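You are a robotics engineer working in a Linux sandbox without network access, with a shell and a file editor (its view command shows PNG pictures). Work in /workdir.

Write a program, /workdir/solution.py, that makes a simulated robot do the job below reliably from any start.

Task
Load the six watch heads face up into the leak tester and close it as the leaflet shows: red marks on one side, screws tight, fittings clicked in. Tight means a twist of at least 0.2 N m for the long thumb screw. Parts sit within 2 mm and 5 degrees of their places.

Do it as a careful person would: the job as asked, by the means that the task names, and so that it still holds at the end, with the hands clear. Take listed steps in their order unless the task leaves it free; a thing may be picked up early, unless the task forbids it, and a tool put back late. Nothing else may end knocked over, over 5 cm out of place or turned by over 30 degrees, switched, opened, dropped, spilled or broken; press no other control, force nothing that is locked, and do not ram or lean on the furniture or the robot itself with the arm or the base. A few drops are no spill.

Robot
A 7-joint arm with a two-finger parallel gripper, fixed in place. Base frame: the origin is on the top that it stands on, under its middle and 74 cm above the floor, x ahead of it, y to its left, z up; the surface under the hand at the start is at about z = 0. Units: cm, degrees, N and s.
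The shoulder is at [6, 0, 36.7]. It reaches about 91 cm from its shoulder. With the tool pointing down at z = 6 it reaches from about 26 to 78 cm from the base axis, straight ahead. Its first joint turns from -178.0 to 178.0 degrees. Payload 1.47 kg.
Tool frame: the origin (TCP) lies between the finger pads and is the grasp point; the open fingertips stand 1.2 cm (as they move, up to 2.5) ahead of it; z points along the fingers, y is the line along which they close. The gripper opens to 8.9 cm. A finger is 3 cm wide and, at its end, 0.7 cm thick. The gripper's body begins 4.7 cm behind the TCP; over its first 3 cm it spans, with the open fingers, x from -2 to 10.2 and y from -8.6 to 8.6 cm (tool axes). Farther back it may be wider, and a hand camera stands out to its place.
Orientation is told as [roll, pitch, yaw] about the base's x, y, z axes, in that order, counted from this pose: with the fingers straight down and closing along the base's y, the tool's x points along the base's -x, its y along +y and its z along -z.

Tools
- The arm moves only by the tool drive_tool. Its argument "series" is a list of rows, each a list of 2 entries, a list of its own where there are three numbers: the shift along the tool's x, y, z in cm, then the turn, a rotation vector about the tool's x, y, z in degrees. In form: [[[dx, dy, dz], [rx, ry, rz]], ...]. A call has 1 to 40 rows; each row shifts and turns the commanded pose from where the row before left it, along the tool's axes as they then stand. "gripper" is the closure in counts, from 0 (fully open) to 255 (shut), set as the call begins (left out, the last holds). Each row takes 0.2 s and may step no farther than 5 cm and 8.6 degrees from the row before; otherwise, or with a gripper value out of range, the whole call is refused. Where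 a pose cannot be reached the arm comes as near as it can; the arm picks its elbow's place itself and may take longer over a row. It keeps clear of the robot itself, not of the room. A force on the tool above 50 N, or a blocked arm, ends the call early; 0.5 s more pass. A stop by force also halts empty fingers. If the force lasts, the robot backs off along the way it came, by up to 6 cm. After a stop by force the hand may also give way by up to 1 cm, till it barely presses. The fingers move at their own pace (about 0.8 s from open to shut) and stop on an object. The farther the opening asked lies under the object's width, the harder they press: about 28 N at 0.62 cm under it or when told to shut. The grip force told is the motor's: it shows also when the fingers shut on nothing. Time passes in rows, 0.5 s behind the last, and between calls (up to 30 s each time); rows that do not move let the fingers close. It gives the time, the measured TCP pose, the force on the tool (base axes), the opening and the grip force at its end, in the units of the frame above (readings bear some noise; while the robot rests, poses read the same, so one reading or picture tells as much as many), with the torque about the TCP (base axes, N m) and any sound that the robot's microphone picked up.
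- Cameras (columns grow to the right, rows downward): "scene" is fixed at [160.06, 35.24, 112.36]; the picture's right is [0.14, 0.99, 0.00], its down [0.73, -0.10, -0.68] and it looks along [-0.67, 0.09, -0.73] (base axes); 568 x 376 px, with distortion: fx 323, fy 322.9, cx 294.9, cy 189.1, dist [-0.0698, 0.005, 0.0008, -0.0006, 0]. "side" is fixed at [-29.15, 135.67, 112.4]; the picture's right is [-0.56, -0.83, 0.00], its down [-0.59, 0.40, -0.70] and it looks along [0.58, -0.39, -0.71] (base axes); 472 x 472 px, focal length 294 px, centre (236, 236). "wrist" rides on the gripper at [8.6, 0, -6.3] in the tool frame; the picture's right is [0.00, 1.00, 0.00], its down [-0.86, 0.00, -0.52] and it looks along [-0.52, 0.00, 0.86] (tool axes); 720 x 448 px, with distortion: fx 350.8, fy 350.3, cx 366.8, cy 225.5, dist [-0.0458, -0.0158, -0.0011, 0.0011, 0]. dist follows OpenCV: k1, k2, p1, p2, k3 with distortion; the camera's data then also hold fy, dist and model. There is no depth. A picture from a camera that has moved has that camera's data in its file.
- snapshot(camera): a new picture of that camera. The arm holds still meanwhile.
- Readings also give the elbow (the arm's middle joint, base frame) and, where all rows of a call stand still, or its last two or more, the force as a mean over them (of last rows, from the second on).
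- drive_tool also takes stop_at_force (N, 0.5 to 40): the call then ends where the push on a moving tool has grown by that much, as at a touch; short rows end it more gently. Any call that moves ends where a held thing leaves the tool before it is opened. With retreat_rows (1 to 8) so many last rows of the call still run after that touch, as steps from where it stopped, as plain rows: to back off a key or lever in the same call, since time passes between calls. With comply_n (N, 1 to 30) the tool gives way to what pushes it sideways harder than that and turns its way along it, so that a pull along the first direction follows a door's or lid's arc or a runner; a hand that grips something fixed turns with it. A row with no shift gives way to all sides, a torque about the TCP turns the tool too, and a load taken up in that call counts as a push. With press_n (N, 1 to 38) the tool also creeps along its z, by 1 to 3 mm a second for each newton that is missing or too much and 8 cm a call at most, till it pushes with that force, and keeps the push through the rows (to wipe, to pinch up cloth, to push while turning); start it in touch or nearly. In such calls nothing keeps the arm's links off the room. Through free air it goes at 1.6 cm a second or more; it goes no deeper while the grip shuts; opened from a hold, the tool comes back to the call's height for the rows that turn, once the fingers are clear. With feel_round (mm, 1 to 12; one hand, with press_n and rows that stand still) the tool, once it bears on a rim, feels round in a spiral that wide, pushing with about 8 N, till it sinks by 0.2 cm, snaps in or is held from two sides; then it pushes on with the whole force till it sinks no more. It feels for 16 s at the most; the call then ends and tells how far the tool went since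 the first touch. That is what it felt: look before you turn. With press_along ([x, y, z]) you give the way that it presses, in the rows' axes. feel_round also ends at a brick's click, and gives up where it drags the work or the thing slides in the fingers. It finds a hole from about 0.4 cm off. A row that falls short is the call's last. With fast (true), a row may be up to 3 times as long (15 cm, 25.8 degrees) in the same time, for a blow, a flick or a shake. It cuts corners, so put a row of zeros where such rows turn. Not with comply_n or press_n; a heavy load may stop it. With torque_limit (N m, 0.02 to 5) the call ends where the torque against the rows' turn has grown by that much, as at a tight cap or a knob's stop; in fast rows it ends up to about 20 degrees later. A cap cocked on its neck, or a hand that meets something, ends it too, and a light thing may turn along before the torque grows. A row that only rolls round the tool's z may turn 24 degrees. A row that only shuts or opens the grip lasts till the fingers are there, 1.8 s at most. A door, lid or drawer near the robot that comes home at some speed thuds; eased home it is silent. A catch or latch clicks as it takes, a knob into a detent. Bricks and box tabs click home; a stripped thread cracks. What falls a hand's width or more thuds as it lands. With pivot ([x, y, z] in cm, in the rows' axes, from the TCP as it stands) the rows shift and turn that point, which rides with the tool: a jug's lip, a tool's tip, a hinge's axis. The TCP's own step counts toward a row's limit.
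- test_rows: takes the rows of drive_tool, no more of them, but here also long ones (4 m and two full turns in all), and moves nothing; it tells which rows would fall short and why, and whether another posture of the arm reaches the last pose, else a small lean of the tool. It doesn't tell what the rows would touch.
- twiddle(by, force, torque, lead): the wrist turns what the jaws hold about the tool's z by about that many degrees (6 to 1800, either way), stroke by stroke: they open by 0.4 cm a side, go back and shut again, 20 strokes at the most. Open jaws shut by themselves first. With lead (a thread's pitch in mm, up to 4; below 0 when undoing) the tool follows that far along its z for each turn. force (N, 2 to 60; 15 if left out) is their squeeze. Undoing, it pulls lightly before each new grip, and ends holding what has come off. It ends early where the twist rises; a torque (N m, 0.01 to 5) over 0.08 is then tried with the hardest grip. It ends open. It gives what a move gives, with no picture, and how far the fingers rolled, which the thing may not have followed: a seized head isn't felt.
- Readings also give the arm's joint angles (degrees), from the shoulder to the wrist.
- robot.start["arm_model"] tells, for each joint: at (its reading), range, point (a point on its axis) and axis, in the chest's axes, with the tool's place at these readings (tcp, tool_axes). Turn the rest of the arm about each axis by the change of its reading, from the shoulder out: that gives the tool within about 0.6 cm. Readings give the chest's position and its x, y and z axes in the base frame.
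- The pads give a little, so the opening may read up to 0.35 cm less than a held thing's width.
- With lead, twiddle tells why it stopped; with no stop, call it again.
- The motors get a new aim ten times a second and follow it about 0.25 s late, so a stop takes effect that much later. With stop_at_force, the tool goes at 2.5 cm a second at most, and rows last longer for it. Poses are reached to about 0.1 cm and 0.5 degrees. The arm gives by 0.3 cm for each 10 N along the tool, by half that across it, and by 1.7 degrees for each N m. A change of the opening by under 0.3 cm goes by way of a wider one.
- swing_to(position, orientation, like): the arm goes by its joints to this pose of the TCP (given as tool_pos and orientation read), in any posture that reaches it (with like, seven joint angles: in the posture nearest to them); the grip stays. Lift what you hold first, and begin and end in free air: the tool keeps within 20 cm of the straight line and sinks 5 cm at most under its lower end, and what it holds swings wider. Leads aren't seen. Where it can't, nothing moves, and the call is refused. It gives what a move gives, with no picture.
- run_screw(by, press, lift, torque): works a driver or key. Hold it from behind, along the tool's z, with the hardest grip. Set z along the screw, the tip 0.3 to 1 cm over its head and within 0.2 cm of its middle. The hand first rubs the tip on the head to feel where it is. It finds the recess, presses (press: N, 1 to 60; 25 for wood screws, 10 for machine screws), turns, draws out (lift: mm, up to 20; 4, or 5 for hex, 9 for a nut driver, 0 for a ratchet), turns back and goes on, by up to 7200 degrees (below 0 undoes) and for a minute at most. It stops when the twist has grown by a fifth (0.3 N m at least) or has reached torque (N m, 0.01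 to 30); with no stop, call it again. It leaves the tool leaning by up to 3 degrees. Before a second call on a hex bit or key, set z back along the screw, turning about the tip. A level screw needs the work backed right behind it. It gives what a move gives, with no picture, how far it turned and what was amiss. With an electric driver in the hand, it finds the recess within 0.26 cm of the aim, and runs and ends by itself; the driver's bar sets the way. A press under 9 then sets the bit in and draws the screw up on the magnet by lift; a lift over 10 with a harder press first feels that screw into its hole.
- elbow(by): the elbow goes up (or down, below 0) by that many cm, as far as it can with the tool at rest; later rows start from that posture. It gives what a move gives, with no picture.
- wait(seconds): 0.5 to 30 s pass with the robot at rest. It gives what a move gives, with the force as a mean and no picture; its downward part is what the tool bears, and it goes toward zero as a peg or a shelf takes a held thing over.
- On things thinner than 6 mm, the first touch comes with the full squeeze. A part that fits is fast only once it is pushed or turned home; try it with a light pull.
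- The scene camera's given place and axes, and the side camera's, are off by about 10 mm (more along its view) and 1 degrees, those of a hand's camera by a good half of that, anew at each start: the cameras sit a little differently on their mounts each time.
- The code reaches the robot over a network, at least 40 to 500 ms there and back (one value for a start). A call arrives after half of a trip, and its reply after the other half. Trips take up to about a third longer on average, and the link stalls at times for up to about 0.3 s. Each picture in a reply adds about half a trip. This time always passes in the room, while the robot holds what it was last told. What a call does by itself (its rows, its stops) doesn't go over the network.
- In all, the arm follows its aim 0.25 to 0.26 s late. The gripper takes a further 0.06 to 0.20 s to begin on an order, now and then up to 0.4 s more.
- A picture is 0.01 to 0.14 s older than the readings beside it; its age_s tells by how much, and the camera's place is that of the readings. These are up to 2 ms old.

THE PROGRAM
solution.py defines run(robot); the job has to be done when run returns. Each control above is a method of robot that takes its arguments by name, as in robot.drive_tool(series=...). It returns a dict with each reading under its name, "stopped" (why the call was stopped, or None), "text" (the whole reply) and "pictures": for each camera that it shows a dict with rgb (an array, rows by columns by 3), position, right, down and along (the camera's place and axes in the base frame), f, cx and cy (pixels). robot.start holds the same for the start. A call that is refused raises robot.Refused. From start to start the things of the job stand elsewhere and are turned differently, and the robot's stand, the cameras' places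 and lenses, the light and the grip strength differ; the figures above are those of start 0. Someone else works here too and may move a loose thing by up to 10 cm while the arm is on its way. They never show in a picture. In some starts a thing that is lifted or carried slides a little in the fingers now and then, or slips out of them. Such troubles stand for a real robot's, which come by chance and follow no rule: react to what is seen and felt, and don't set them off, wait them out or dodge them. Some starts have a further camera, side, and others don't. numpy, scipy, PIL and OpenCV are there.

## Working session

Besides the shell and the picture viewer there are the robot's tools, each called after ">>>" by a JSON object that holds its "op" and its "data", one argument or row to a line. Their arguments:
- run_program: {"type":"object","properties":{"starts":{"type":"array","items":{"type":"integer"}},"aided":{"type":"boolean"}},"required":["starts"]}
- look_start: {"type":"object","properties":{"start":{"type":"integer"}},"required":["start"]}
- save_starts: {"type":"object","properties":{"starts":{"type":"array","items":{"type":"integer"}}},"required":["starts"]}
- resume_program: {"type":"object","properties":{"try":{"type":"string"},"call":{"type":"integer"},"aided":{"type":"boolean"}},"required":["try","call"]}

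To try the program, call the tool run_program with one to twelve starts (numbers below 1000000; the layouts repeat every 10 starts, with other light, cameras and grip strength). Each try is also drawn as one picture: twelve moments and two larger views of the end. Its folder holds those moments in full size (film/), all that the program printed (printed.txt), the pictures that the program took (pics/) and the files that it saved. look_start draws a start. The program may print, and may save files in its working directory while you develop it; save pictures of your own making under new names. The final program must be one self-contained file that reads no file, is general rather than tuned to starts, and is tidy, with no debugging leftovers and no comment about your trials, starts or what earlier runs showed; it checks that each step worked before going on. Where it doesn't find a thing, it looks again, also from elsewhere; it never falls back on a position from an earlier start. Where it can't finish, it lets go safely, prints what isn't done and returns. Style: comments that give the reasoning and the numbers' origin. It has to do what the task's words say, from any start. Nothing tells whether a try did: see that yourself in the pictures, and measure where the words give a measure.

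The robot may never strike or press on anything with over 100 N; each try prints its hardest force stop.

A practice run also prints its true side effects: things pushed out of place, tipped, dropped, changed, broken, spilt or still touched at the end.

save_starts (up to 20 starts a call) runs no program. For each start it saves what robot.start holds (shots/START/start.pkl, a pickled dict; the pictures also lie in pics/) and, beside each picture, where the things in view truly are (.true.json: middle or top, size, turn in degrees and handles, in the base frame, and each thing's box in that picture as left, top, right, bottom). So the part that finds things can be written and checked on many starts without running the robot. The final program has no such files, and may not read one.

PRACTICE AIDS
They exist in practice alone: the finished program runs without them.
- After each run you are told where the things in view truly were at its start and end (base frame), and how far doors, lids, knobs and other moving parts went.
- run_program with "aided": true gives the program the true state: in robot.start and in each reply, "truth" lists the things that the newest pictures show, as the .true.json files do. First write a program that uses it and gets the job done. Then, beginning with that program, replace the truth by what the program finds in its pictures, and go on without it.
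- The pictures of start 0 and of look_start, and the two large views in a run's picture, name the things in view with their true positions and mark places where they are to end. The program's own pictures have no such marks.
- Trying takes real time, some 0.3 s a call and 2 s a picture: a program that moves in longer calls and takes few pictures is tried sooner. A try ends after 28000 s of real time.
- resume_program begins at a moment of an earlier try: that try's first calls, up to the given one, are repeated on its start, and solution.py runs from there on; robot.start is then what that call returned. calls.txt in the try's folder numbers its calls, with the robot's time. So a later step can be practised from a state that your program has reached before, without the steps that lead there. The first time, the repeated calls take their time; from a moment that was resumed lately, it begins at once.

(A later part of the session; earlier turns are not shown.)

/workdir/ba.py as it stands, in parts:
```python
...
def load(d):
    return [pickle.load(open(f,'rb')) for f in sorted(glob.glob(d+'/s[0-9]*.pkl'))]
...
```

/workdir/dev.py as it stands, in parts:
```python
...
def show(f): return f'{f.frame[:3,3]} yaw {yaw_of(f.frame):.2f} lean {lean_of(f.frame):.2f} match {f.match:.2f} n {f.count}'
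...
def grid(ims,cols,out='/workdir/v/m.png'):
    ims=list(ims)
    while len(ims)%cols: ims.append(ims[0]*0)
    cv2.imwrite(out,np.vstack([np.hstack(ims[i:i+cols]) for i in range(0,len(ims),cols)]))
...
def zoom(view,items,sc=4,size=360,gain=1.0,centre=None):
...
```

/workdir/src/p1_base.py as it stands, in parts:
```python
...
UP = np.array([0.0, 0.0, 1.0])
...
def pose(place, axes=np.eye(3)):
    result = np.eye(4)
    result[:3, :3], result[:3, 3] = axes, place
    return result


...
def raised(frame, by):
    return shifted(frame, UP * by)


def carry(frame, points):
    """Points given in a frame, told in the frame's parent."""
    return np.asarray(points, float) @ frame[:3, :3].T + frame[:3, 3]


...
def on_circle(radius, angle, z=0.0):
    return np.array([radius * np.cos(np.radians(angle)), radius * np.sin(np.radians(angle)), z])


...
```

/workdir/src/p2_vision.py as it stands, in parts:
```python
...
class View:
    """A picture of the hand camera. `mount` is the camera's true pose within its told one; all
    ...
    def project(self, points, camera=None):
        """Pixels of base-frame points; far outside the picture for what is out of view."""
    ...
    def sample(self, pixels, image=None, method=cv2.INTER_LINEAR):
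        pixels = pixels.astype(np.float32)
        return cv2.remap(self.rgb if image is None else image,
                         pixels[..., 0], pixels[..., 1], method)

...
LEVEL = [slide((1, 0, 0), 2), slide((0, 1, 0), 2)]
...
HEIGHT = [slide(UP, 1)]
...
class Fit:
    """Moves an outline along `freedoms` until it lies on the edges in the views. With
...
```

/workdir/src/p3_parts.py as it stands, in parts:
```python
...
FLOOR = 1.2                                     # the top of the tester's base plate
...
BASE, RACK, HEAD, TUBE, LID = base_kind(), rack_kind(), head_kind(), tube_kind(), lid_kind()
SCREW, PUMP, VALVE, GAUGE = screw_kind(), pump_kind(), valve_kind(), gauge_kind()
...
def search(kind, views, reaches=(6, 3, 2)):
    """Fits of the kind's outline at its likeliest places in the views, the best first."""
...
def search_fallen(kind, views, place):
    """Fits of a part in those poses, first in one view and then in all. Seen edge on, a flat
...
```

```bash
cd /workdir && wc -l runs/036_start105/calls.txt && ls runs/036_start105/pics | wc -l && ls runs/036_start105/pics | tr '\n' ' ' | head -c 3000; grep -n "twiddle\|swing" runs/036_start105/calls.txt | cut -c1-150 | head -60
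```

```text
1055 runs/036_start105/calls.txt
346
000_scene.json 000_scene.png 000_side.json 000_side.png 000_wrist.json 000_wrist.png 005_wrist.json 005_wrist.png 008_wrist.json 008_wrist.png 012_wrist.json 012_wrist.png 016_wrist.json 016_wrist.png 020_wrist.json 020_wrist.png 024_wrist.json 024_wrist.png 027_wrist.json 027_wrist.png 031_wrist.json 031_wrist.png 033_wrist.json 033_wrist.png 036_wrist.json 036_wrist.png 040_wrist.json 040_wrist.png 043_wrist.json 043_wrist.png 052_wrist.json 052_wrist.png 061_wrist.json 061_wrist.png 073_wrist.json 073_wrist.png 075_wrist.json 075_wrist.png 087_wrist.json 087_wrist.png 090_wrist.json 090_wrist.png 093_wrist.json 093_wrist.png 095_wrist.json 095_wrist.png 098_wrist.json 098_wrist.png 1007_wrist.json 1007_wrist.png 1019_wrist.json 1019_wrist.png 1031_wrist.json 1031_wrist.png 1043_wrist.json 1043_wrist.png 1057_wrist.json 1057_wrist.png 1070_wrist.json 1070_wrist.png 107_wrist.json 107_wrist.png 1081_wrist.json 1081_wrist.png 1083_wrist.json 1083_wrist.png 1086_wrist.json 1086_wrist.png 1089_wrist.json 1089_wrist.png 1092_wrist.json 1092_wrist.png 1098_wrist.json 1098_wrist.png 1103_wrist.json 1103_wrist.png 1106_wrist.json 1106_wrist.png 1111_wrist.json 1111_wrist.png 116_wrist.json 116_wrist.png 120_wrist.json 120_wrist.png 128_wrist.json 128_wrist.png 141_wrist.json 141_wrist.png 145_wrist.json 145_wrist.png 153_wrist.json 153_wrist.png 165_wrist.json 165_wrist.png 168_wrist.json 168_wrist.png 171_wrist.json 171_wrist.png 174_wrist.json 174_wrist.png 181_wrist.json 181_wrist.png 193_wrist.json 193_wrist.png 196_wrist.json 196_wrist.png 204_wrist.json 204_wrist.png 226_wrist.json 226_wrist.png 228_wrist.json 228_wrist.png 236_wrist.json 236_wrist.png 245_wrist.json 245_wrist.png 248_wrist.json 248_wrist.png 256_wrist.json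 256_wrist.png 271_wrist.json 271_wrist.png 273_wrist.json 273_wrist.png 276_wrist.json 276_wrist.png 280_wrist.json 280_wrist.png 287_wrist.json 287_wrist.png 300_wrist.json 300_wrist.png 303_wrist.json 303_wrist.png 312_wrist.json 312_wrist.png 324_wrist.json 324_wrist.png 327_wrist.json 327_wrist.png 336_wrist.json 336_wrist.png 343_wrist.json 343_wrist.png 357_wrist.json 357_wrist.png 360_wrist.json 360_wrist.png 369_wrist.json 369_wrist.png 383_wrist.json 383_wrist.png 385_wrist.json 385_wrist.png 394_wrist.json 394_wrist.png 405_wrist.json 405_wrist.png 408_wrist.json 408_wrist.png 416_wrist.json 416_wrist.png 427_wrist.json 427_wrist.png 431_wrist.json 431_wrist.png 442_wrist.json 442_wrist.png 444_wrist.json 444_wrist.png 451_wrist.json 451_wrist.png 453_wrist.json 453_wrist.png 459_wrist.json 459_wrist.png 467_wrist.json 467_wrist.png 474_wrist.json 474_wrist.png 480_wrist.json 480_wrist.png 487_wrist.json 487_wrist.png 494_wrist.json 494_wrist.png 504_wrist.json 504_wrist.png 517_wrist.json 517_wrist.png 529_wrist.json 529_wrist.png 540_wrist.json 540_wrist.png 552_wrist.json 552_wrist.png 565_wrist.json 565_wrist.png 576_wrist.json 576_wrist.png 588_wrist.json 588_wrist.png 598_wrist.json 598_wrist.png 601_wrist.json3:3 6.1 s swing_to
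6:6 9.9 s swing_to
390:390 733.1 s twiddle
391:391 792.3 s twiddle
394:394 798.9 s swing_to
1039:1039 1750.3 s swing_to
1047:1047 1786.3 s swing_to
1052:1052 1797.3 s swing_to
1053:1053 1798.4 s swing_to
```

```bash
cd /workdir && cat > mk.py <<'E'
import sys,glob,cv2,numpy as np
d=glob.glob('/workdir/runs/'+sys.argv[1]+'*')[0]
fs=sorted(glob.glob(d+'/pics/*_wrist.png'),key=lambda f:int(f.split('/')[-1].split('_')[0]))
a,b=int(sys.argv[2]),int(sys.argv[3]); cols=int(sys.argv[4]) if len(sys.argv)>4 else 3
sc=float(sys.argv[5]) if len(sys.argv)>5 else 0.66
ims=[]
for k,f in enumerate(fs):
    if a<=k<b:
        im=cv2.resize(cv2.imread(f),None,fx=sc,fy=sc,interpolation=cv2.INTER_AREA); cv2.putText(im,f"{k}:{f.split('/')[-1][:-10]}",(5,18),0,0.6,(0,255,0),2); ims.append(im)
while len(ims)%cols: ims.append(ims[0]*0)
cv2.imwrite(sys.argv[6] if len(sys.argv)>6 else '/workdir/v/m.png',np.vstack([np.hstack(ims[i:i+cols]) for i in range(0,len(ims),cols)]))
print(len(fs))
E
python3 mk.py 036_start108 12 21 3 0.7; cat runs/036_start108/pics/044_wrist.json
```

```text
57
{"position": [80.64, 3.27, 16.2], "right": [0.011, -0.9999, -0.0016], "down": [-0.8566, -0.0103, 0.5158], "along": [-0.5158, -0.0044, -0.8567], "f": 350.8, "cx": 366.8, "cy": 225.5, "fy": 350.3, "dist": [-0.0458, -0.0158, -0.0011, 0.0011, 0], "model": "radial", "age_s": 0.024}
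```

View /workdir/v/m.png

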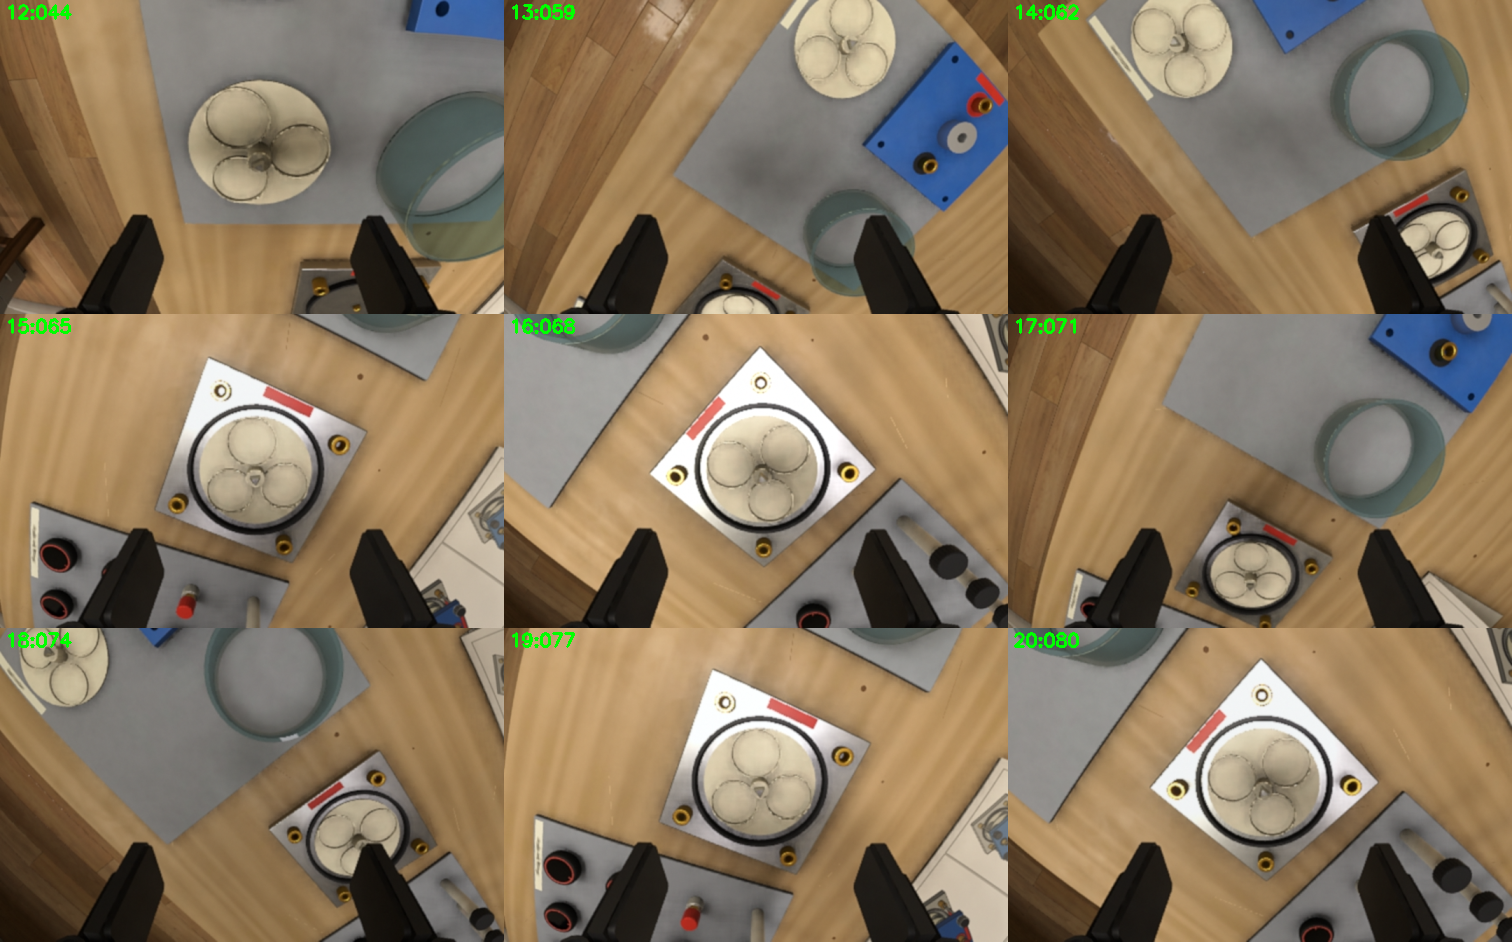

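```bash
cd /workdir && sed -n 384,440p runs/036_start105/calls.txt | tr '\n' ';'; python3 - <<'E'
import glob,json
fs=sorted(glob.glob('/workdir/runs/036_start105/pics/*_wrist.png'),key=lambda f:int(f.split('/')[-1].split('_')[0]))
sn=[0]+[l.split()[:2] for l in open('/workdir/runs/036_start105/calls.txt') if 'snapshot' in l]
print()
for k,f in enumerate(fs):
    if k>70: print(k,f.split('/')[-1],sn[k],json.load(open(f[:-4]+'.json'))['position'])
E
```

```text
384 662.5 s drive_tool;385 663.5 s elbow;386 663.8 s snapshot;387 665.5 s drive_tool;388 667.6 s drive_tool;389 669.8 s drive_tool;390 733.1 s twiddle;391 792.3 s twiddle;392 793.8 s drive_tool;393 797.0 s drive_tool;394 798.9 s swing_to;395 799.1 s snapshot;396 802.6 s drive_tool;397 802.9 s snapshot;398 804.0 s drive_tool;399 806.1 s drive_tool;400 808.3 s drive_tool;401 809.7 s drive_tool;402 812.8 s drive_tool;403 814.4 s drive_tool;404 814.7 s snapshot;405 816.5 s drive_tool;406 816.7 s snapshot;407 818.1 s drive_tool;408 819.1 s drive_tool;409 820.5 s drive_tool;410 822.0 s drive_tool;411 823.4 s drive_tool;412 823.6 s snapshot;413 824.8 s drive_tool;414 825.7 s drive_tool;415 826.7 s drive_tool;416 827.6 s drive_tool;417 828.6 s drive_tool;418 830.0 s drive_tool;419 831.6 s drive_tool;420 831.9 s snapshot;421 833.1 s drive_tool;422 834.0 s drive_tool;423 835.0 s drive_tool;424 835.9 s drive_tool;425 837.3 s drive_tool;426 837.5 s snapshot;427 838.7 s drive_tool;428 839.6 s drive_tool;429 840.6 s drive_tool;430 841.5 s drive_tool;431 842.7 s drive_tool;432 842.9 s snapshot;433 844.1 s drive_tool;434 845.1 s drive_tool;435 846.0 s drive_tool;436 847.0 s drive_tool;437 847.9 s drive_tool;438 849.3 s drive_tool;439 849.5 s snapshot;440 850.7 s drive_tool;
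71 467_wrist.png ['420', '831.9'] [37.08, -26.1, 22.95]
72 474_wrist.png ['426', '837.5'] [37.1, -26.02, 23.06]
73 480_wrist.png ['432', '842.9'] [36.99, -25.98, 23.27]
74 487_wrist.png ['439', '849.5'] [36.88, -26.06, 23.34]
75 494_wrist.png ['446', '856.8'] [36.83, -25.98, 22.93]
76 504_wrist.png ['456', '867.7'] [37.34, -25.98, 23.28]
77 517_wrist.png ['468', '881.1'] [37.22, -25.92, 23.25]
78 529_wrist.png ['480', '894.6'] [37.0, -25.74, 23.04]
79 540_wrist.png ['491', '906.8'] [36.95, -25.81, 23.09]
80 552_wrist.png ['503', '920.3'] [36.82, -26.11, 23.22]
81 565_wrist.png ['515', '933.8'] [36.99, -26.19, 22.95]
82 576_wrist.png ['526', '945.7'] [37.03, -26.35, 23.16]
83 588_wrist.png ['538', '959.3'] [37.36, -26.25, 23.02]
84 598_wrist.png ['548', '973.5'] [43.77, -27.18, 32.43]
85 601_wrist.png ['550', '977.0'] [37.89, -33.51, 32.45]
86 604_wrist.png ['553', '1006.1'] [39.69, -24.53, 28.35]
87 606_wrist.png ['555', '1009.7'] [35.03, -29.87, 28.41]
88 608_wrist.png ['557', '1015.5'] [38.63, -23.42, 22.8]
89 615_wrist.png ['564', '1024.6'] [38.17, -21.28, 29.23]
90 619_wrist.png ['567', '1029.2'] [32.27, -28.29, 29.19]
91 622_wrist.png ['570', '1058.5'] [34.58, -18.78, 26.26]
92 625_wrist.png ['573', '1063.4'] [30.16, -24.23, 26.27]
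93 628_wrist.png ['576', '1070.0'] [36.98, -19.84, 22.18]
94 635_wrist.png ['583', '1083.0'] [34.87, -23.94, 23.23]
95 639_wrist.png ['586', '1086.7'] [36.85, -19.88, 23.91]
96 645_wrist.png ['592', '1093.0'] [37.0, -19.91, 22.65]
97 650_wrist.png ['597', '1097.5'] [36.88, -19.87, 22.69]
98 655_wrist.png ['602', '1102.0'] [37.08, -20.01, 22.81]
99 659_wrist.png ['606', '1105.7'] [36.86, -19.81, 22.69]
100 666_wrist.png ['613', '1112.4'] [36.63, -19.86, 22.76]
101 671_wrist.png ['618', '1117.0'] [36.88, -20.02, 22.72]
102 676_wrist.png ['623', '1121.6'] [37.14, -19.85, 22.69]
103 681_wrist.png ['628', '1126.3'] [36.99, -19.69, 22.72]
104 686_wrist.png ['633', '1130.9'] [36.76, -19.7, 22.63]
105 692_wrist.png ['639', '1136.4'] [36.67, -19.7, 22.78]
106 699_wrist.png ['645', '1143.0'] [36.6, -19.96, 22.51]
107 703_wrist.png ['649', '1146.8'] [36.67, -20.08, 22.64]
108 707_wrist.png ['653', '1150.6'] [36.9, -20.21, 22.8]
109 712_wrist.png ['658', '1155.1'] [37.06, -20.06, 22.85]
110 719_wrist.png ['665', '1165.0'] [41.32, -24.67, 32.59]
111 721_wrist.png ['667', '1168.6'] [35.48, -31.43, 32.51]
112 724_wrist.png ['670', '1195.3'] [37.79, -23.57, 28.5]
113 727_wrist.png ['673', '1200.1'] [33.16, -28.73, 28.54]
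114 730_wrist.png ['675', '1205.2'] [35.74, -22.91, 22.18]
115 736_wrist.png ['681', '1213.5'] [36.18, -19.02, 28.72]
116 739_wrist.png ['684', '1218.3'] [30.42, -26.03, 28.62]
117 742_wrist.png ['687', '1244.6'] [31.58, -19.15, 26.65]
118 744_wrist.png ['689', '1248.1'] [26.74, -24.32, 26.73]
119 747_wrist.png ['692', '1254.5'] [31.99, -23.99, 22.5]
120 755_wrist.png ['700', '1268.3'] [31.88, -23.9, 23.42]
121 759_wrist.png ['703', '1271.4'] [31.85, -23.9, 23.74]
122 764_wrist.png ['708', '1276.8'] [31.78, -23.8, 22.99]
123 768_wrist.png ['712', '1280.5'] [31.75, -23.79, 23.0]
124 775_wrist.png ['719', '1287.2'] [31.96, -23.75, 22.95]
125 779_wrist.png ['723', '1290.8'] [31.83, -23.71, 22.88]
126 784_wrist.png ['728', '1295.2'] [31.7, -23.76, 22.97]
127 791_wrist.png ['735', '1301.9'] [31.84, -23.95, 23.01]
128 798_wrist.png ['742', '1308.3'] [32.02, -23.8, 22.94]
129 803_wrist.png ['747', '1313.0'] [32.05, -23.55, 22.93]
130 808_wrist.png ['752', '1317.9'] [31.79, -23.45, 22.85]
131 813_wrist.png ['757', '1322.5'] [31.62, -23.55, 22.86]
132 818_wrist.png ['762', '1327.2'] [31.57, -23.72, 23.01]
133 825_wrist.png ['769', '1334.0'] [31.71, -23.94, 22.9]
134 833_wrist.png ['776', '1340.3'] [31.77, -24.0, 23.02]
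135 842_wrist.png ['785', '1350.0'] [31.93, -23.85, 22.82]
136 853_wrist.png ['796', '1365.6'] [39.49, -23.39, 32.59]
137 855_wrist.png ['798', '1369.2'] [33.47, -30.67, 32.49]
138 858_wrist.png ['801', '1394.2'] [35.22, -22.02, 28.56]
139 861_wrist.png ['804', '1398.9'] [30.5, -27.53, 28.65]
140 863_wrist.png ['806', '1404.2'] [33.9, -20.05, 22.65]
141 870_wrist.png ['812', '1412.1'] [33.15, -19.67, 29.2]
142 873_wrist.png ['815', '1416.8'] [27.04, -26.13, 29.04]
143 875_wrist.png ['817', '1439.1'] [32.78, -18.07, 25.37]
144 877_wrist.png ['819', '1442.6'] [25.01, -26.27, 25.54]
145 879_wrist.png ['821', '1447.6'] [30.61, -21.22, 22.87]
146 886_wrist.png ['828', '1460.2'] [30.39, -21.32, 23.29]
147 888_wrist.png ['830', '1463.1'] [30.81, -21.13, 24.21]
148 896_wrist.png ['838', '1472.7'] [30.38, -20.98, 22.26]
149 904_wrist.png ['846', '1480.8'] [30.61, -20.93, 22.74]
150 917_wrist.png ['858', '1493.7'] [30.58, -20.79, 22.33]
151 930_wrist.png ['871', '1508.7'] [30.61, -20.77, 22.79]
152 946_wrist.png ['887', '1527.0'] [30.18, -20.74, 22.49]
153 963_wrist.png ['904', '1546.7'] [30.29, -20.95, 22.22]
154 975_wrist.png ['916', '1560.2'] [30.8, -21.02, 22.85]
155 995_wrist.png ['935', '1582.9'] [30.28, -20.36, 21.84]
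156 1007_wrist.png ['947', '1597.4'] [30.53, -20.84, 23.1]
157 1019_wrist.png ['959', '1611.4'] [30.34, -20.94, 23.12]
158 1031_wrist.png ['971', '1625.3'] [30.3, -21.04, 23.2]
159 1043_wrist.png ['983', '1639.3'] [30.4, -21.28, 22.99]
160 1057_wrist.png ['996', '1654.9'] [30.54, -21.27, 22.88]
161 1070_wrist.png ['1009', '1670.4'] [30.73, -21.22, 22.91]
162 1081_wrist.png ['1020', '1685.7'] [36.69, -22.24, 32.56]
163 1083_wrist.png ['1022', '1689.2'] [31.02, -29.08, 32.44]
164 1086_wrist.png ['1025', '1724.0'] [32.25, -22.07, 28.65]
165 1089_wrist.png ['1028', '1728.8'] [27.24, -26.88, 28.63]
166 1092_wrist.png ['1030', '1735.1'] [31.69, -20.1, 21.94]
167 1098_wrist.png ['1036', '1743.1'] [31.0, -17.91, 29.23]
168 1103_wrist.png ['1041', '1752.7'] [24.53, -24.48, 29.1]
169 1106_wrist.png ['1044', '1777.6'] [30.39, -17.39, 25.43]
170 1111_wrist.png ['1049', '1788.9'] [21.43, -14.49, 27.77]
```

```bash
cd /workdir && python3 mk.py 036_start105 58 74 4 0.55; python3 - <<'E'
import glob,json
fs=sorted(glob.glob('/workdir/runs/036_start105/pics/*_wrist.png'),key=lambda f:int(f.split('/')[-1].split('_')[0]))
sn=[0]+[l.split()[:2] for l in open('/workdir/runs/036_start105/calls.txt') if 'snapshot' in l]
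print()
for k,f in enumerate(fs):
    if 48<k<=71: print(k,f.split('/')[-1],sn[k],json.load(open(f[:-4]+'.json'))['position'])
E
```

```text
171

49 303_wrist.png ['265', '468.7'] [34.53, -70.21, 17.3]
50 312_wrist.png ['273', '482.7'] [38.8, -34.1, 18.01]
51 324_wrist.png ['285', '497.9'] [38.9, -34.04, 22.63]
52 327_wrist.png ['288', '503.7'] [36.54, -16.32, 21.24]
53 336_wrist.png ['296', '516.8'] [37.15, -26.16, 23.03]
54 343_wrist.png ['303', '525.0'] [37.12, -26.17, 22.07]
55 357_wrist.png ['316', '543.6'] [36.92, -26.26, 24.08]
56 360_wrist.png ['319', '550.0'] [38.56, -5.19, 21.2]
57 369_wrist.png ['327', '564.7'] [48.06, -36.99, 23.02]
58 383_wrist.png ['341', '584.6'] [47.87, -37.0, 23.51]
59 385_wrist.png ['343', '590.9'] [38.25, 0.26, 21.23]
60 394_wrist.png ['351', '605.1'] [48.8, -24.91, 23.17]
61 405_wrist.png ['362', '622.2'] [48.66, -25.02, 23.76]
62 408_wrist.png ['364', '628.1'] [38.26, 7.57, 21.13]
63 416_wrist.png ['372', '643.2'] [35.95, -37.95, 22.9]
64 427_wrist.png ['383', '660.3'] [35.88, -37.81, 23.76]
65 431_wrist.png ['386', '663.8'] [37.16, -26.1, 23.07]
66 442_wrist.png ['395', '799.1'] [37.22, -26.18, 23.1]
67 444_wrist.png ['397', '802.9'] [37.16, -26.14, 22.7]
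68 451_wrist.png ['404', '814.7'] [37.21, -26.28, 23.3]
69 453_wrist.png ['406', '816.7'] [37.11, -26.25, 23.95]
70 459_wrist.png ['412', '823.6'] [37.1, -26.0, 23.24]
71 467_wrist.png ['420', '831.9'] [37.08, -26.1, 22.95]
```

View /workdir/v/m.png

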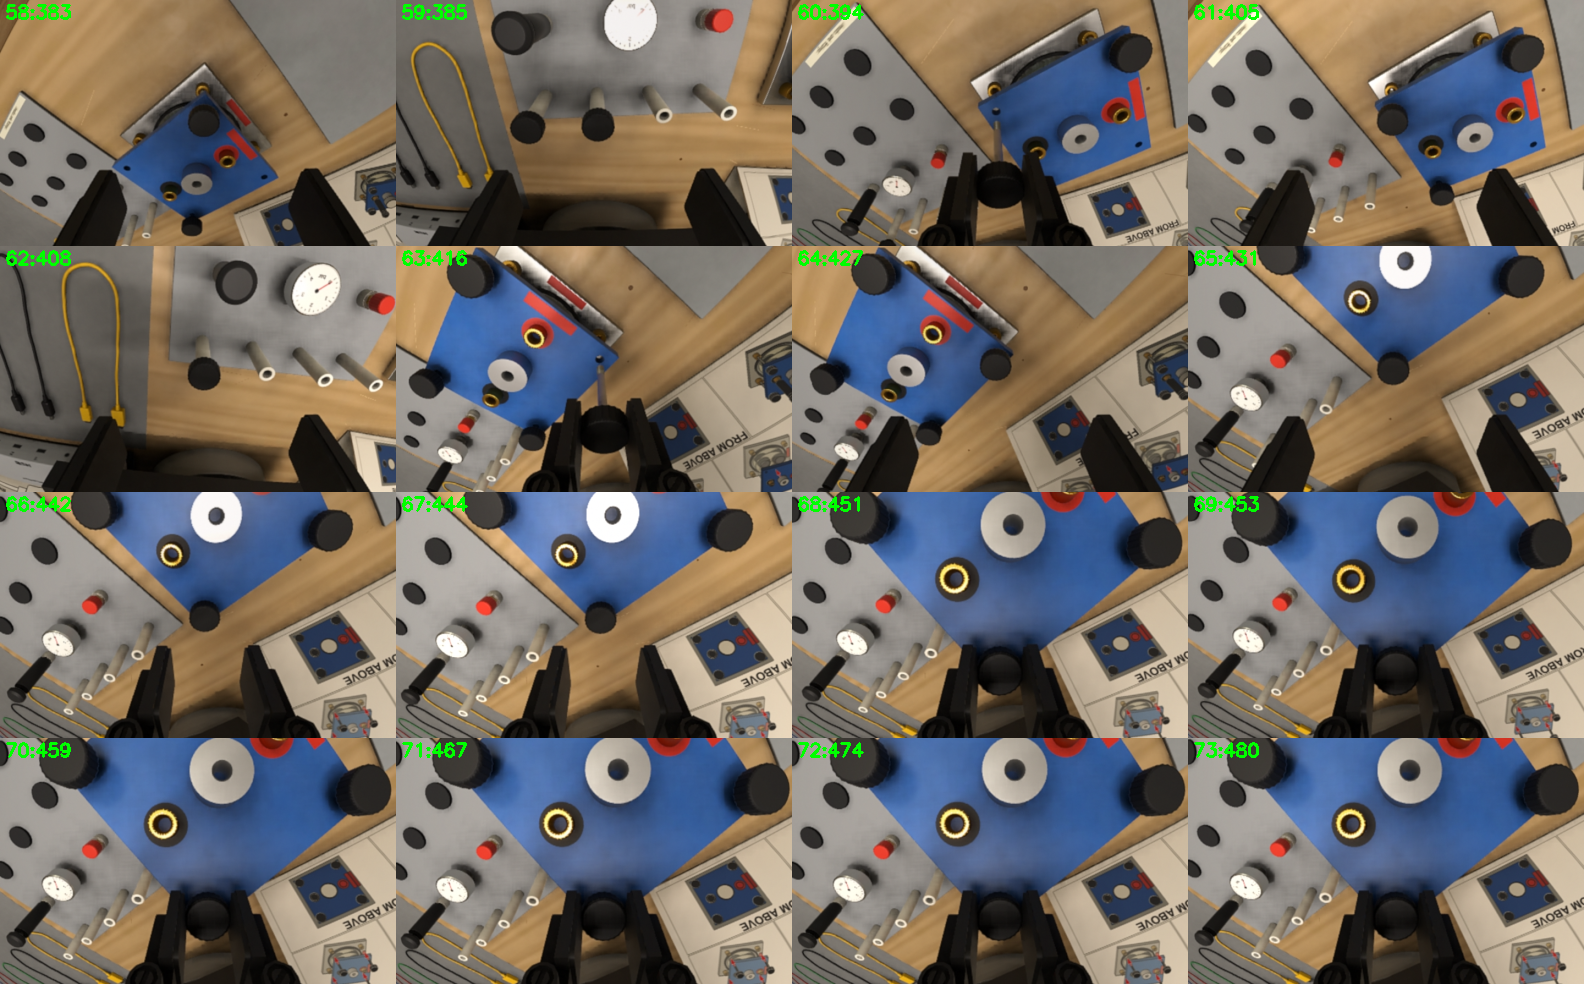

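```bash
cd /workdir && cat > fin.py <<'E'
# offline helpers for final-build runs
exec(open('/workdir/dev.py').read())
import json
def fviews(name,mount=None,width=8.87):
    d=glob.glob('/workdir/runs/'+name+'*')[0]
    fs=sorted(glob.glob(d+'/pics/*_wrist.png'),key=lambda f:int(f.split('/')[-1].split('_')[0]))
    mount=np.eye(4) if mount is None else mount
    out=[]
    for f in fs:
        p=json.load(open(f[:-4]+'.json')); p['rgb']=cv2.imread(f)[:,:,::-1]
        out.append(View(p,width,mount))
    return out
def calib(V,first=2):
    fits=[Fit(BASE.outline,f.frame,[V[first]],BASE.freedoms+HEIGHT) for f in search(BASE,[V[first]],(10,6,3,2))]
    f=max(fits,key=lambda f:f.score).frame; f=raised(f,-f[2,3])
    fit=Fit(BASE.outline,f,V[first:first+6],BASE.freedoms,(30,20,12,6,3,2,2),calibrate=True)
    return fit
E
cat > t1.py <<'E'
exec(open('/workdir/fin.py').read())
V=fviews('036_start105'); b=calib(V); print(show(b), V[0].mount[:3,3])
for k in (64,65,66,67):
    V[k].width=8.87 if k<66 else 3.5
c=carry(b.frame,(5.4,5.4,0)); print(c)
ims=[]
for k in (55,64,65,66,67):
    for z in (2.3,2.0,1.7):
        fr=pose(c+UP*z)
        print(k,z,'level',show(Fit(SCREW.outline,fr,[V[k]],LEVEL)),'| height',show(Fit(SCREW.outline,fr,[V[k]],HEIGHT)))
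    ims.append(zoom(V[k],[(SCREW.outline,pose(c+UP*2.3))],sc=4,size=360,gain=1.6,centre=c+UP*9))
grid(ims,5)
E
python3 t1.py
```

```text
[ 35.974 -26.048   0.   ] yaw 90.01 lean 0.00 match 0.98 n 1860 [-0.391  0.121  1.026]
[ 30.573 -20.649   0.   ]
55 2.3 level [ 30.586 -20.634   2.3  ] yaw -0.00 lean 0.00 match 0.98 n 53 | height [ 30.573 -20.649   2.296] yaw -0.00 lean 0.00 match 0.98 n 53
55 2.0 level [ 30.466 -20.518   2.   ] yaw -0.00 lean 0.00 match 0.91 n 53 | height [ 30.573 -20.649   2.296] yaw -0.00 lean 0.00 match 0.98 n 53
55 1.7 level [ 30.381 -20.408   1.7  ] yaw -0.00 lean 0.00 match 0.53 n 53 | height [ 30.573 -20.649   2.295] yaw -0.00 lean 0.00 match 0.98 n 53
64 2.3 level [ 30.564 -20.601   2.3  ] yaw -0.00 lean 0.00 match 0.85 n 47 | height [ 30.573 -20.649   2.338] yaw -0.00 lean 0.00 match 0.85 n 47
64 2.0 level [ 30.431 -20.246   2.   ] yaw -0.00 lean 0.00 match 0.85 n 47 | height [ 30.573 -20.649   2.337] yaw -0.00 lean 0.00 match 0.85 n 47
64 1.7 level [ 30.623 -20.806   1.7  ] yaw -0.00 lean 0.00 match 0.46 n 57 | height [ 30.573 -20.649   1.562] yaw -0.00 lean 0.00 match 0.42 n 57
65 2.3 level [ 30.572 -20.635   2.3  ] yaw -0.00 lean 0.00 match 1.00 n 53 | height [ 30.573 -20.649   2.317] yaw -0.00 lean 0.00 match 1.00 n 53
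65 2.0 level [ 30.435 -20.534   2.   ] yaw -0.00 lean 0.00 match 0.96 n 52 | height [ 30.573 -20.649   2.317] yaw -0.00 lean 0.00 match 1.00 n 53
65 1.7 level [ 30.333 -20.467   1.7  ] yaw -0.00 lean 0.00 match 0.46 n 52 | height [ 30.573 -20.649   2.317] yaw -0.00 lean 0.00 match 1.00 n 53
66 2.3 level [ 30.447 -20.573   2.3  ] yaw -0.00 lean 0.00 match 0.58 n 52 | height [ 30.573 -20.649   2.371] yaw -0.00 lean 0.00 match 0.48 n 52
66 2.0 level [ 30.336 -20.451   2.   ] yaw -0.00 lean 0.00 match 0.98 n 52 | height [ 30.573 -20.649   2.371] yaw -0.00 lean 0.00 match 0.48 n 52
66 1.7 level [ 30.28  -20.397   1.7  ] yaw -0.00 lean 0.00 match 0.33 n 52 | height [ 30.573 -20.649   2.239] yaw -0.00 lean 0.00 match 0.29 n 52
67 2.3 level [ 30.473 -20.6     2.3  ] yaw -0.00 lean 0.00 match 0.56 n 52 | height [ 30.573 -20.649   2.337] yaw -0.00 lean 0.00 match 0.52 n 52
67 2.0 level [ 30.353 -20.457   2.   ] yaw -0.00 lean 0.00 match 0.98 n 52 | height [ 30.573 -20.649   2.336] yaw -0.00 lean 0.00 match 0.52 n 52
67 1.7 level [ 30.292 -20.419   1.7  ] yaw -0.00 lean 0.00 match 0.31 n 52 | height [ 30.573 -20.649   2.155] yaw -0.00 lean 0.00 match 0.31 n 52
```

View /workdir/v/m.png

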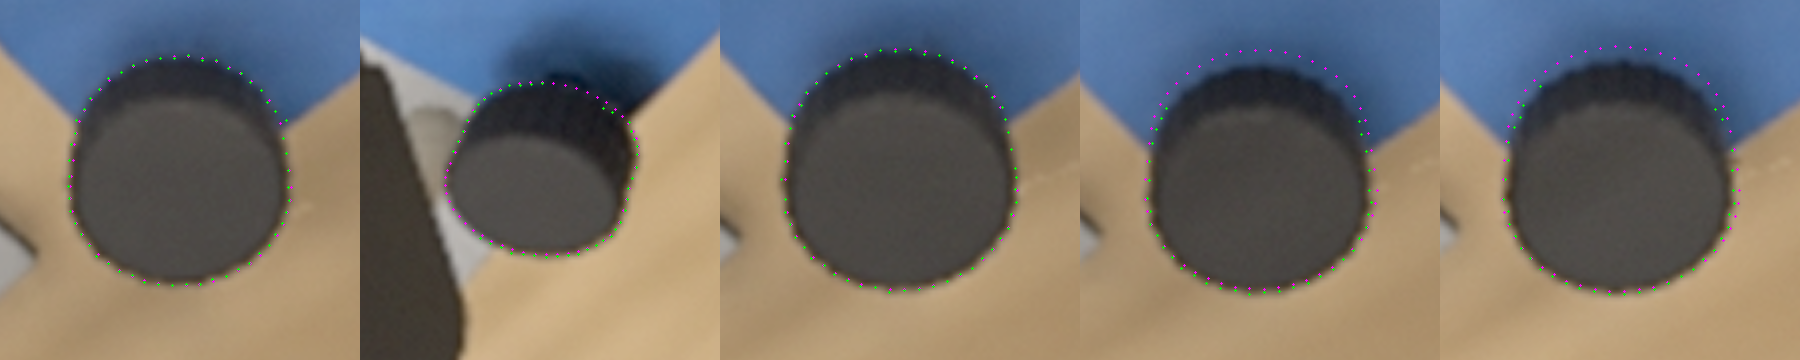

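```bash
cd /workdir && ls runs/036_start105/film; python3 - <<'E'
import cv2,glob,numpy as np
fs=sorted(glob.glob('/workdir/runs/036_start105/film/*'))
print([ (f.split('/')[-1],cv2.imread(f).shape) for f in fs])
ims=[cv2.resize(cv2.imread(f)[:260,:300],None,fx=2,fy=2,interpolation=cv2.INTER_CUBIC) for f in fs if cv2.imread(f).shape==cv2.imread(fs[0]).shape]
ims=[ims[k] for k in (0,7,8,9,10,11)]
cv2.imwrite('/workdir/v/m.png',np.vstack([np.hstack(ims[:3]),np.hstack(ims[3:])]))
E
grep -rl "batch sheet" shots/*/pics/*.json 2>/dev/null | head -20
```

```text
00_0s.png
01_55s.png
02_100s.png
03_176s.png
04_252s.png
05_399s.png
06_565s.png
07_880s.png
08_1029s.png
09_1270s.png
10_1485s.png
11_1802s.png
[('00_0s.png', (400, 640, 3)), ('01_55s.png', (400, 640, 3)), ('02_100s.png', (400, 640, 3)), ('03_176s.png', (400, 640, 3)), ('04_252s.png', (400, 640, 3)), ('05_399s.png', (400, 640, 3)), ('06_565s.png', (400, 640, 3)), ('07_880s.png', (400, 640, 3)), ('08_1029s.png', (400, 640, 3)), ('09_1270s.png', (400, 640, 3)), ('10_1485s.png', (400, 640, 3)), ('11_1802s.png', (400, 640, 3))]
```

View /workdir/v/m.png

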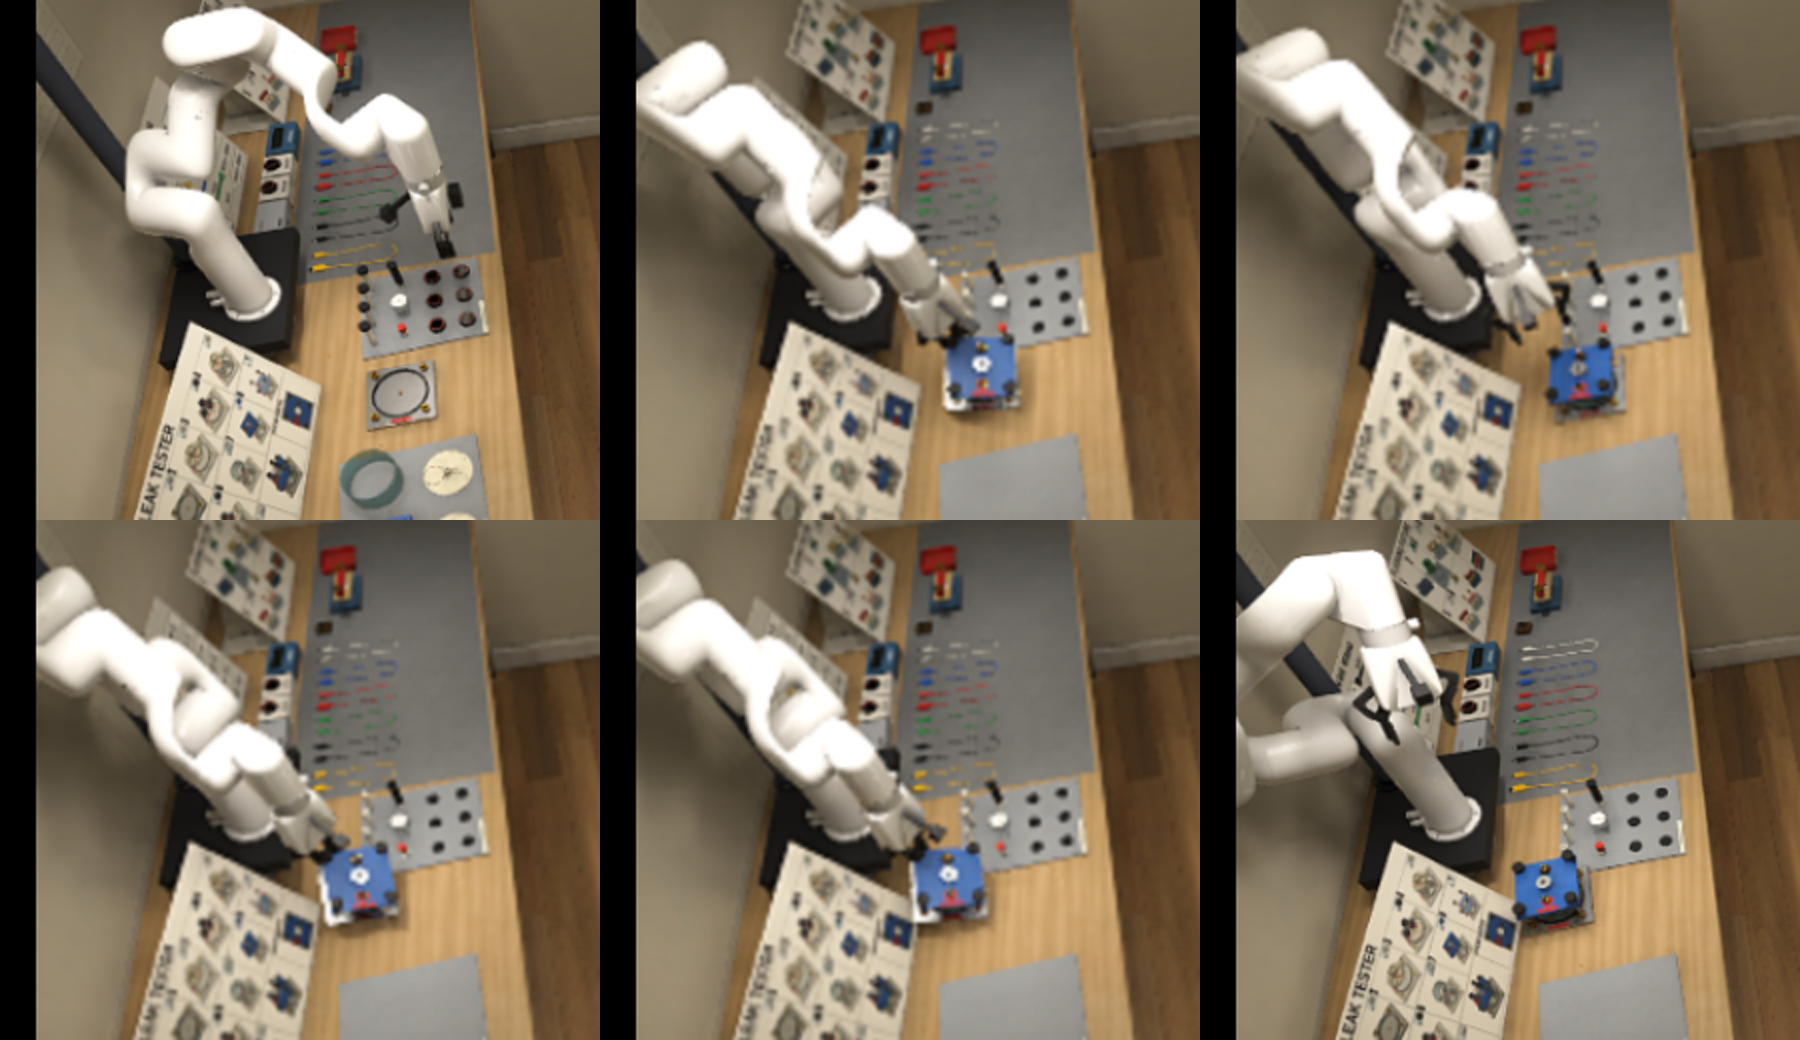

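```bash
cd /workdir && cat ed.py; cat > t2.py <<'E'
exec(open('/workdir/fin.py').read())
V=fviews('036_start108'); b=calib(V); print(show(b), V[0].mount[:3,3])
fr=b.frame@pose(UP*FLOOR)
for k in range(13,57):
    f=Fit(RACK.outline,fr,[V[k]],RACK.freedoms)
    if f.count>100:
        v=V[k]; ins=v.sample(v.project(carry(fr,[on_circle(4.7,a,0.3) for a in (30,150,270)]))[None])[0].mean(0); out=v.sample(v.project(carry(fr,[on_circle(5.35,a,0.0) for a in range(0,360,30)]))[None])[0]
        print(k,show(f),ins.round(),out.mean(1).round())
t=time.time()
for pair in ((15,16),(19,20)):
    fits=search_fallen(RACK,[V[k] for k in pair],fr[:3,3]); fits.sort(key=lambda f:-f.evidence)
    print(pair,time.time()-t,*[show(f) for f in fits[:3]],sep='\n  ')
E
python3 t2.py
```

```text
def sub(p,*pairs):
    p='/workdir/src/'+p; s=open(p).read()
    for a,b in zip(pairs[::2],pairs[1::2]):
        assert s.count(a)==1,(p,a,s.count(a)); s=s.replace(a,b)
    open(p,'w').write(s)
[50.976 -9.069  0.   ] yaw 179.99 lean 0.00 match 0.97 n 1860 [-0.037 -0.263 -0.042]
14 [50.99  -9.082  1.2  ] yaw -179.93 lean 0.00 match 0.92 n 118 [145. 136. 116.] [155. 173. 132.  83.  72.  58.  43.  30.  10.  16.  10.  19.]
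15 [51.012 -9.039  1.2  ] yaw -179.94 lean 0.00 match 0.75 n 204 [188. 175. 147.] [ 95.  84.  75.  94. 122. 202. 246. 245. 244. 182. 131. 112.]
16 [51.027 -9.037  1.2  ] yaw -179.94 lean 0.00 match 0.64 n 203 [210. 196. 167.] [129. 194. 255. 255. 255. 255. 254. 255. 254. 184. 134. 136.]
17 [50.983 -9.065  1.2  ] yaw 179.94 lean 0.00 match 0.87 n 190 [193. 178. 149.] [ 97. 128. 129. 107.  71.  68.  49.  37. 105. 111.  47. 107.]
18 [50.987 -9.039  1.2  ] yaw 179.69 lean 0.00 match 0.94 n 139 [186. 174. 146.] [  9.  92.  77. 109. 133. 157. 152. 116. 109.  97.  84.  20.]
19 [51.016 -9.038  1.2  ] yaw -179.96 lean 0.00 match 0.75 n 205 [196. 183. 154.] [102.  95.  71.  89. 134. 218. 253. 254. 253. 203. 133. 114.]
20 [51.003 -9.01   1.2  ] yaw -179.95 lean 0.00 match 0.56 n 203 [192. 179. 152.] [115. 175. 241. 243. 244. 244. 244. 243. 239. 170. 125. 117.]
21 [51.023 -9.035  1.2  ] yaw -179.80 lean 0.00 match 0.72 n 201 [196. 182. 151.] [108. 106.  91. 103. 124. 199. 255. 255. 252. 166. 136. 108.]
22 [51.021 -9.046  1.2  ] yaw -179.90 lean 0.00 match 0.55 n 201 [196. 181. 153.] [126. 168. 200. 249. 249. 248. 249. 248. 247. 177. 145. 132.]
24 [51.033 -9.069  1.2  ] yaw -179.46 lean 0.00 match 0.90 n 138 [163. 154. 135.] [210. 193. 166.   0.   0.   0. 131. 158. 127. 141. 175. 218.]
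25 [51.032 -9.051  1.2  ] yaw -179.85 lean 0.00 match 0.66 n 225 [212. 199. 171.] [120.  95. 102. 143. 196. 240. 240. 241. 240. 240. 199. 138.]
26 [51.02  -9.042  1.2  ] yaw -179.88 lean 0.00 match 0.46 n 205 [212. 199. 171.] [164. 153. 249. 251. 251. 250. 250. 249. 249. 240. 206. 193.]
27 [51.002 -9.031  1.2  ] yaw -179.97 lean 0.00 match 0.74 n 209 [195. 182. 154.] [ 88.  95.  97. 106. 157. 227. 239. 239. 240. 223. 147. 110.]
28 [51.026 -9.042  1.2  ] yaw -179.95 lean 0.00 match 0.49 n 205 [206. 192. 164.] [162. 193. 252. 252. 253. 252. 252. 251. 250. 217. 150. 127.]
29 [51.029 -8.992  1.2  ] yaw -179.93 lean 0.00 match 0.86 n 132 [126. 117.  98.] [  0.   0.   0.  66.  60.  46.  34.  44.  50.  56.  75. 116.]
31 [51.019 -9.043  1.2  ] yaw -179.96 lean 0.00 match 0.72 n 205 [175. 163. 137.] [ 88.  87.  76.  83. 120. 191. 227. 227. 226. 173. 118. 109.]
32 [51.027 -9.021  1.2  ] yaw -179.94 lean 0.00 match 0.58 n 203 [201. 187. 159.] [116. 160. 251. 255. 254. 254. 255. 254. 250. 182. 140. 138.]
33 [50.983 -9.061  1.2  ] yaw 179.66 lean 0.00 match 0.86 n 198 [224. 207. 175.] [116. 108. 142. 161. 172. 217. 242. 236. 197. 143. 114. 105.]
34 [51.024 -9.04   1.2  ] yaw -179.94 lean 0.00 match 0.52 n 200 [203. 188. 160.] [163. 202. 251. 251. 250. 251. 251. 249. 248. 195. 145. 154.]
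35 [51.037 -9.052  1.2  ] yaw -179.87 lean 0.00 match 0.88 n 126 [153. 145. 125.] [ 83.  84.  93. 167.   0.   0.   0.   0.  77.  63.  55.  60.]
37 [51.    -9.024  1.2  ] yaw -179.98 lean 0.00 match 0.72 n 205 [192. 178. 150.] [106. 105.  93. 100. 137. 201. 247. 248. 247. 195. 134. 125.]
38 [51.018 -9.04   1.2  ] yaw -179.95 lean 0.00 match 0.67 n 203 [217. 202. 173.] [165. 212. 255. 255. 255. 255. 255. 255. 254. 192. 147. 154.]
40 [50.979 -9.12   1.2  ] yaw -179.92 lean 0.00 match 0.91 n 114 [145. 135. 115.] [164. 177. 155.  83.  75.  55.  43.  22.   9.  16.   9.  18.]
41 [50.993 -9.043  1.2  ] yaw -179.97 lean 0.00 match 0.74 n 206 [187. 175. 147.] [ 97.  69.  82.  84. 137. 208. 241. 241. 240. 201. 136. 120.]
42 [51.015 -9.039  1.2  ] yaw -179.86 lean 0.00 match 0.56 n 203 [195. 181. 154.] [114. 194. 233. 245. 244. 244. 245. 244. 230. 167. 132. 144.]
43 [50.999 -9.044  1.2  ] yaw -179.90 lean 0.00 match 0.74 n 201 [182. 169. 140.] [ 92.  77.  80.  85. 115. 160. 244. 246. 236. 156. 121. 115.]
44 [51.017 -9.017  1.2  ] yaw -179.98 lean 0.00 match 0.57 n 201 [185. 172. 146.] [106. 185. 219. 231. 231. 231. 231. 231. 217. 156. 115. 109.]
45 [50.986 -9.065  1.2  ] yaw -179.87 lean 0.00 match 0.99 n 154 [199. 186. 159.] [ 82. 111. 124.  65.  23.  92. 100. 102. 105. 109. 116.  89.]
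46 [51.012 -9.049  1.2  ] yaw -179.93 lean 0.00 match 0.71 n 197 [220. 208. 180.] [152. 125. 116. 134. 136. 165. 215. 237. 236. 237. 226. 170.]
48 [51.018 -9.054  1.2  ] yaw 179.97 lean 0.00 match 0.89 n 194 [222. 210. 182.] [149. 114. 107. 105. 103.  99. 143. 125. 155. 128. 126. 149.]
49 [51.029 -9.054  1.2  ] yaw -179.86 lean 0.00 match 0.68 n 211 [193. 180. 153.] [ 90.  95.  73. 105. 147. 233. 232. 233. 233. 222. 136. 115.]
50 [51.037 -9.03   1.2  ] yaw -179.84 lean 0.00 match 0.52 n 205 [202. 189. 162.] [135. 145. 212. 248. 249. 248. 248. 246. 245. 206. 166. 153.]
53 [51.028 -9.028  1.2  ] yaw -179.87 lean 0.00 match 0.76 n 205 [205. 191. 160.] [103.  87.  70.  90. 143. 223. 255. 255. 254. 216. 145. 130.]
54 [51.016 -9.044  1.2  ] yaw -179.86 lean 0.00 match 0.59 n 203 [204. 190. 162.] [116. 173. 247. 255. 255. 255. 255. 255. 250. 183. 135. 125.]
55 [51.044 -9.041  1.2  ] yaw -180.00 lean 0.00 match 0.73 n 197 [208. 196. 168.] [114. 134. 144. 129. 198. 235. 234. 234. 211. 165. 146. 135.]
56 [51.072 -9.048  1.2  ] yaw -179.98 lean 0.00 match 0.53 n 195 [209. 196. 168.] [141. 153. 168. 213. 228. 242. 244. 221. 212. 188. 156. 148.]
(15, 16)
  7.832215785980225
  [ 72.843 -11.013  -0.603] yaw 166.18 lean 17.17 match 0.60 n 42
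  [ 72.201 -11.103   0.816] yaw 103.79 lean 15.60 match 0.44 n 39
  [51.606 -9.158  2.356] yaw 178.37 lean 9.36 match 0.45 n 442
(19, 20)
  14.890098810195923
  [51.807 -9.91   3.134] yaw -168.60 lean 30.90 match 0.45 n 407
  [51.528 -9.349  2.456] yaw 64.11 lean 10.37 match 0.45 n 424
  [51.659 -8.827  2.521] yaw 58.24 lean 14.12 match 0.43 n 422
```

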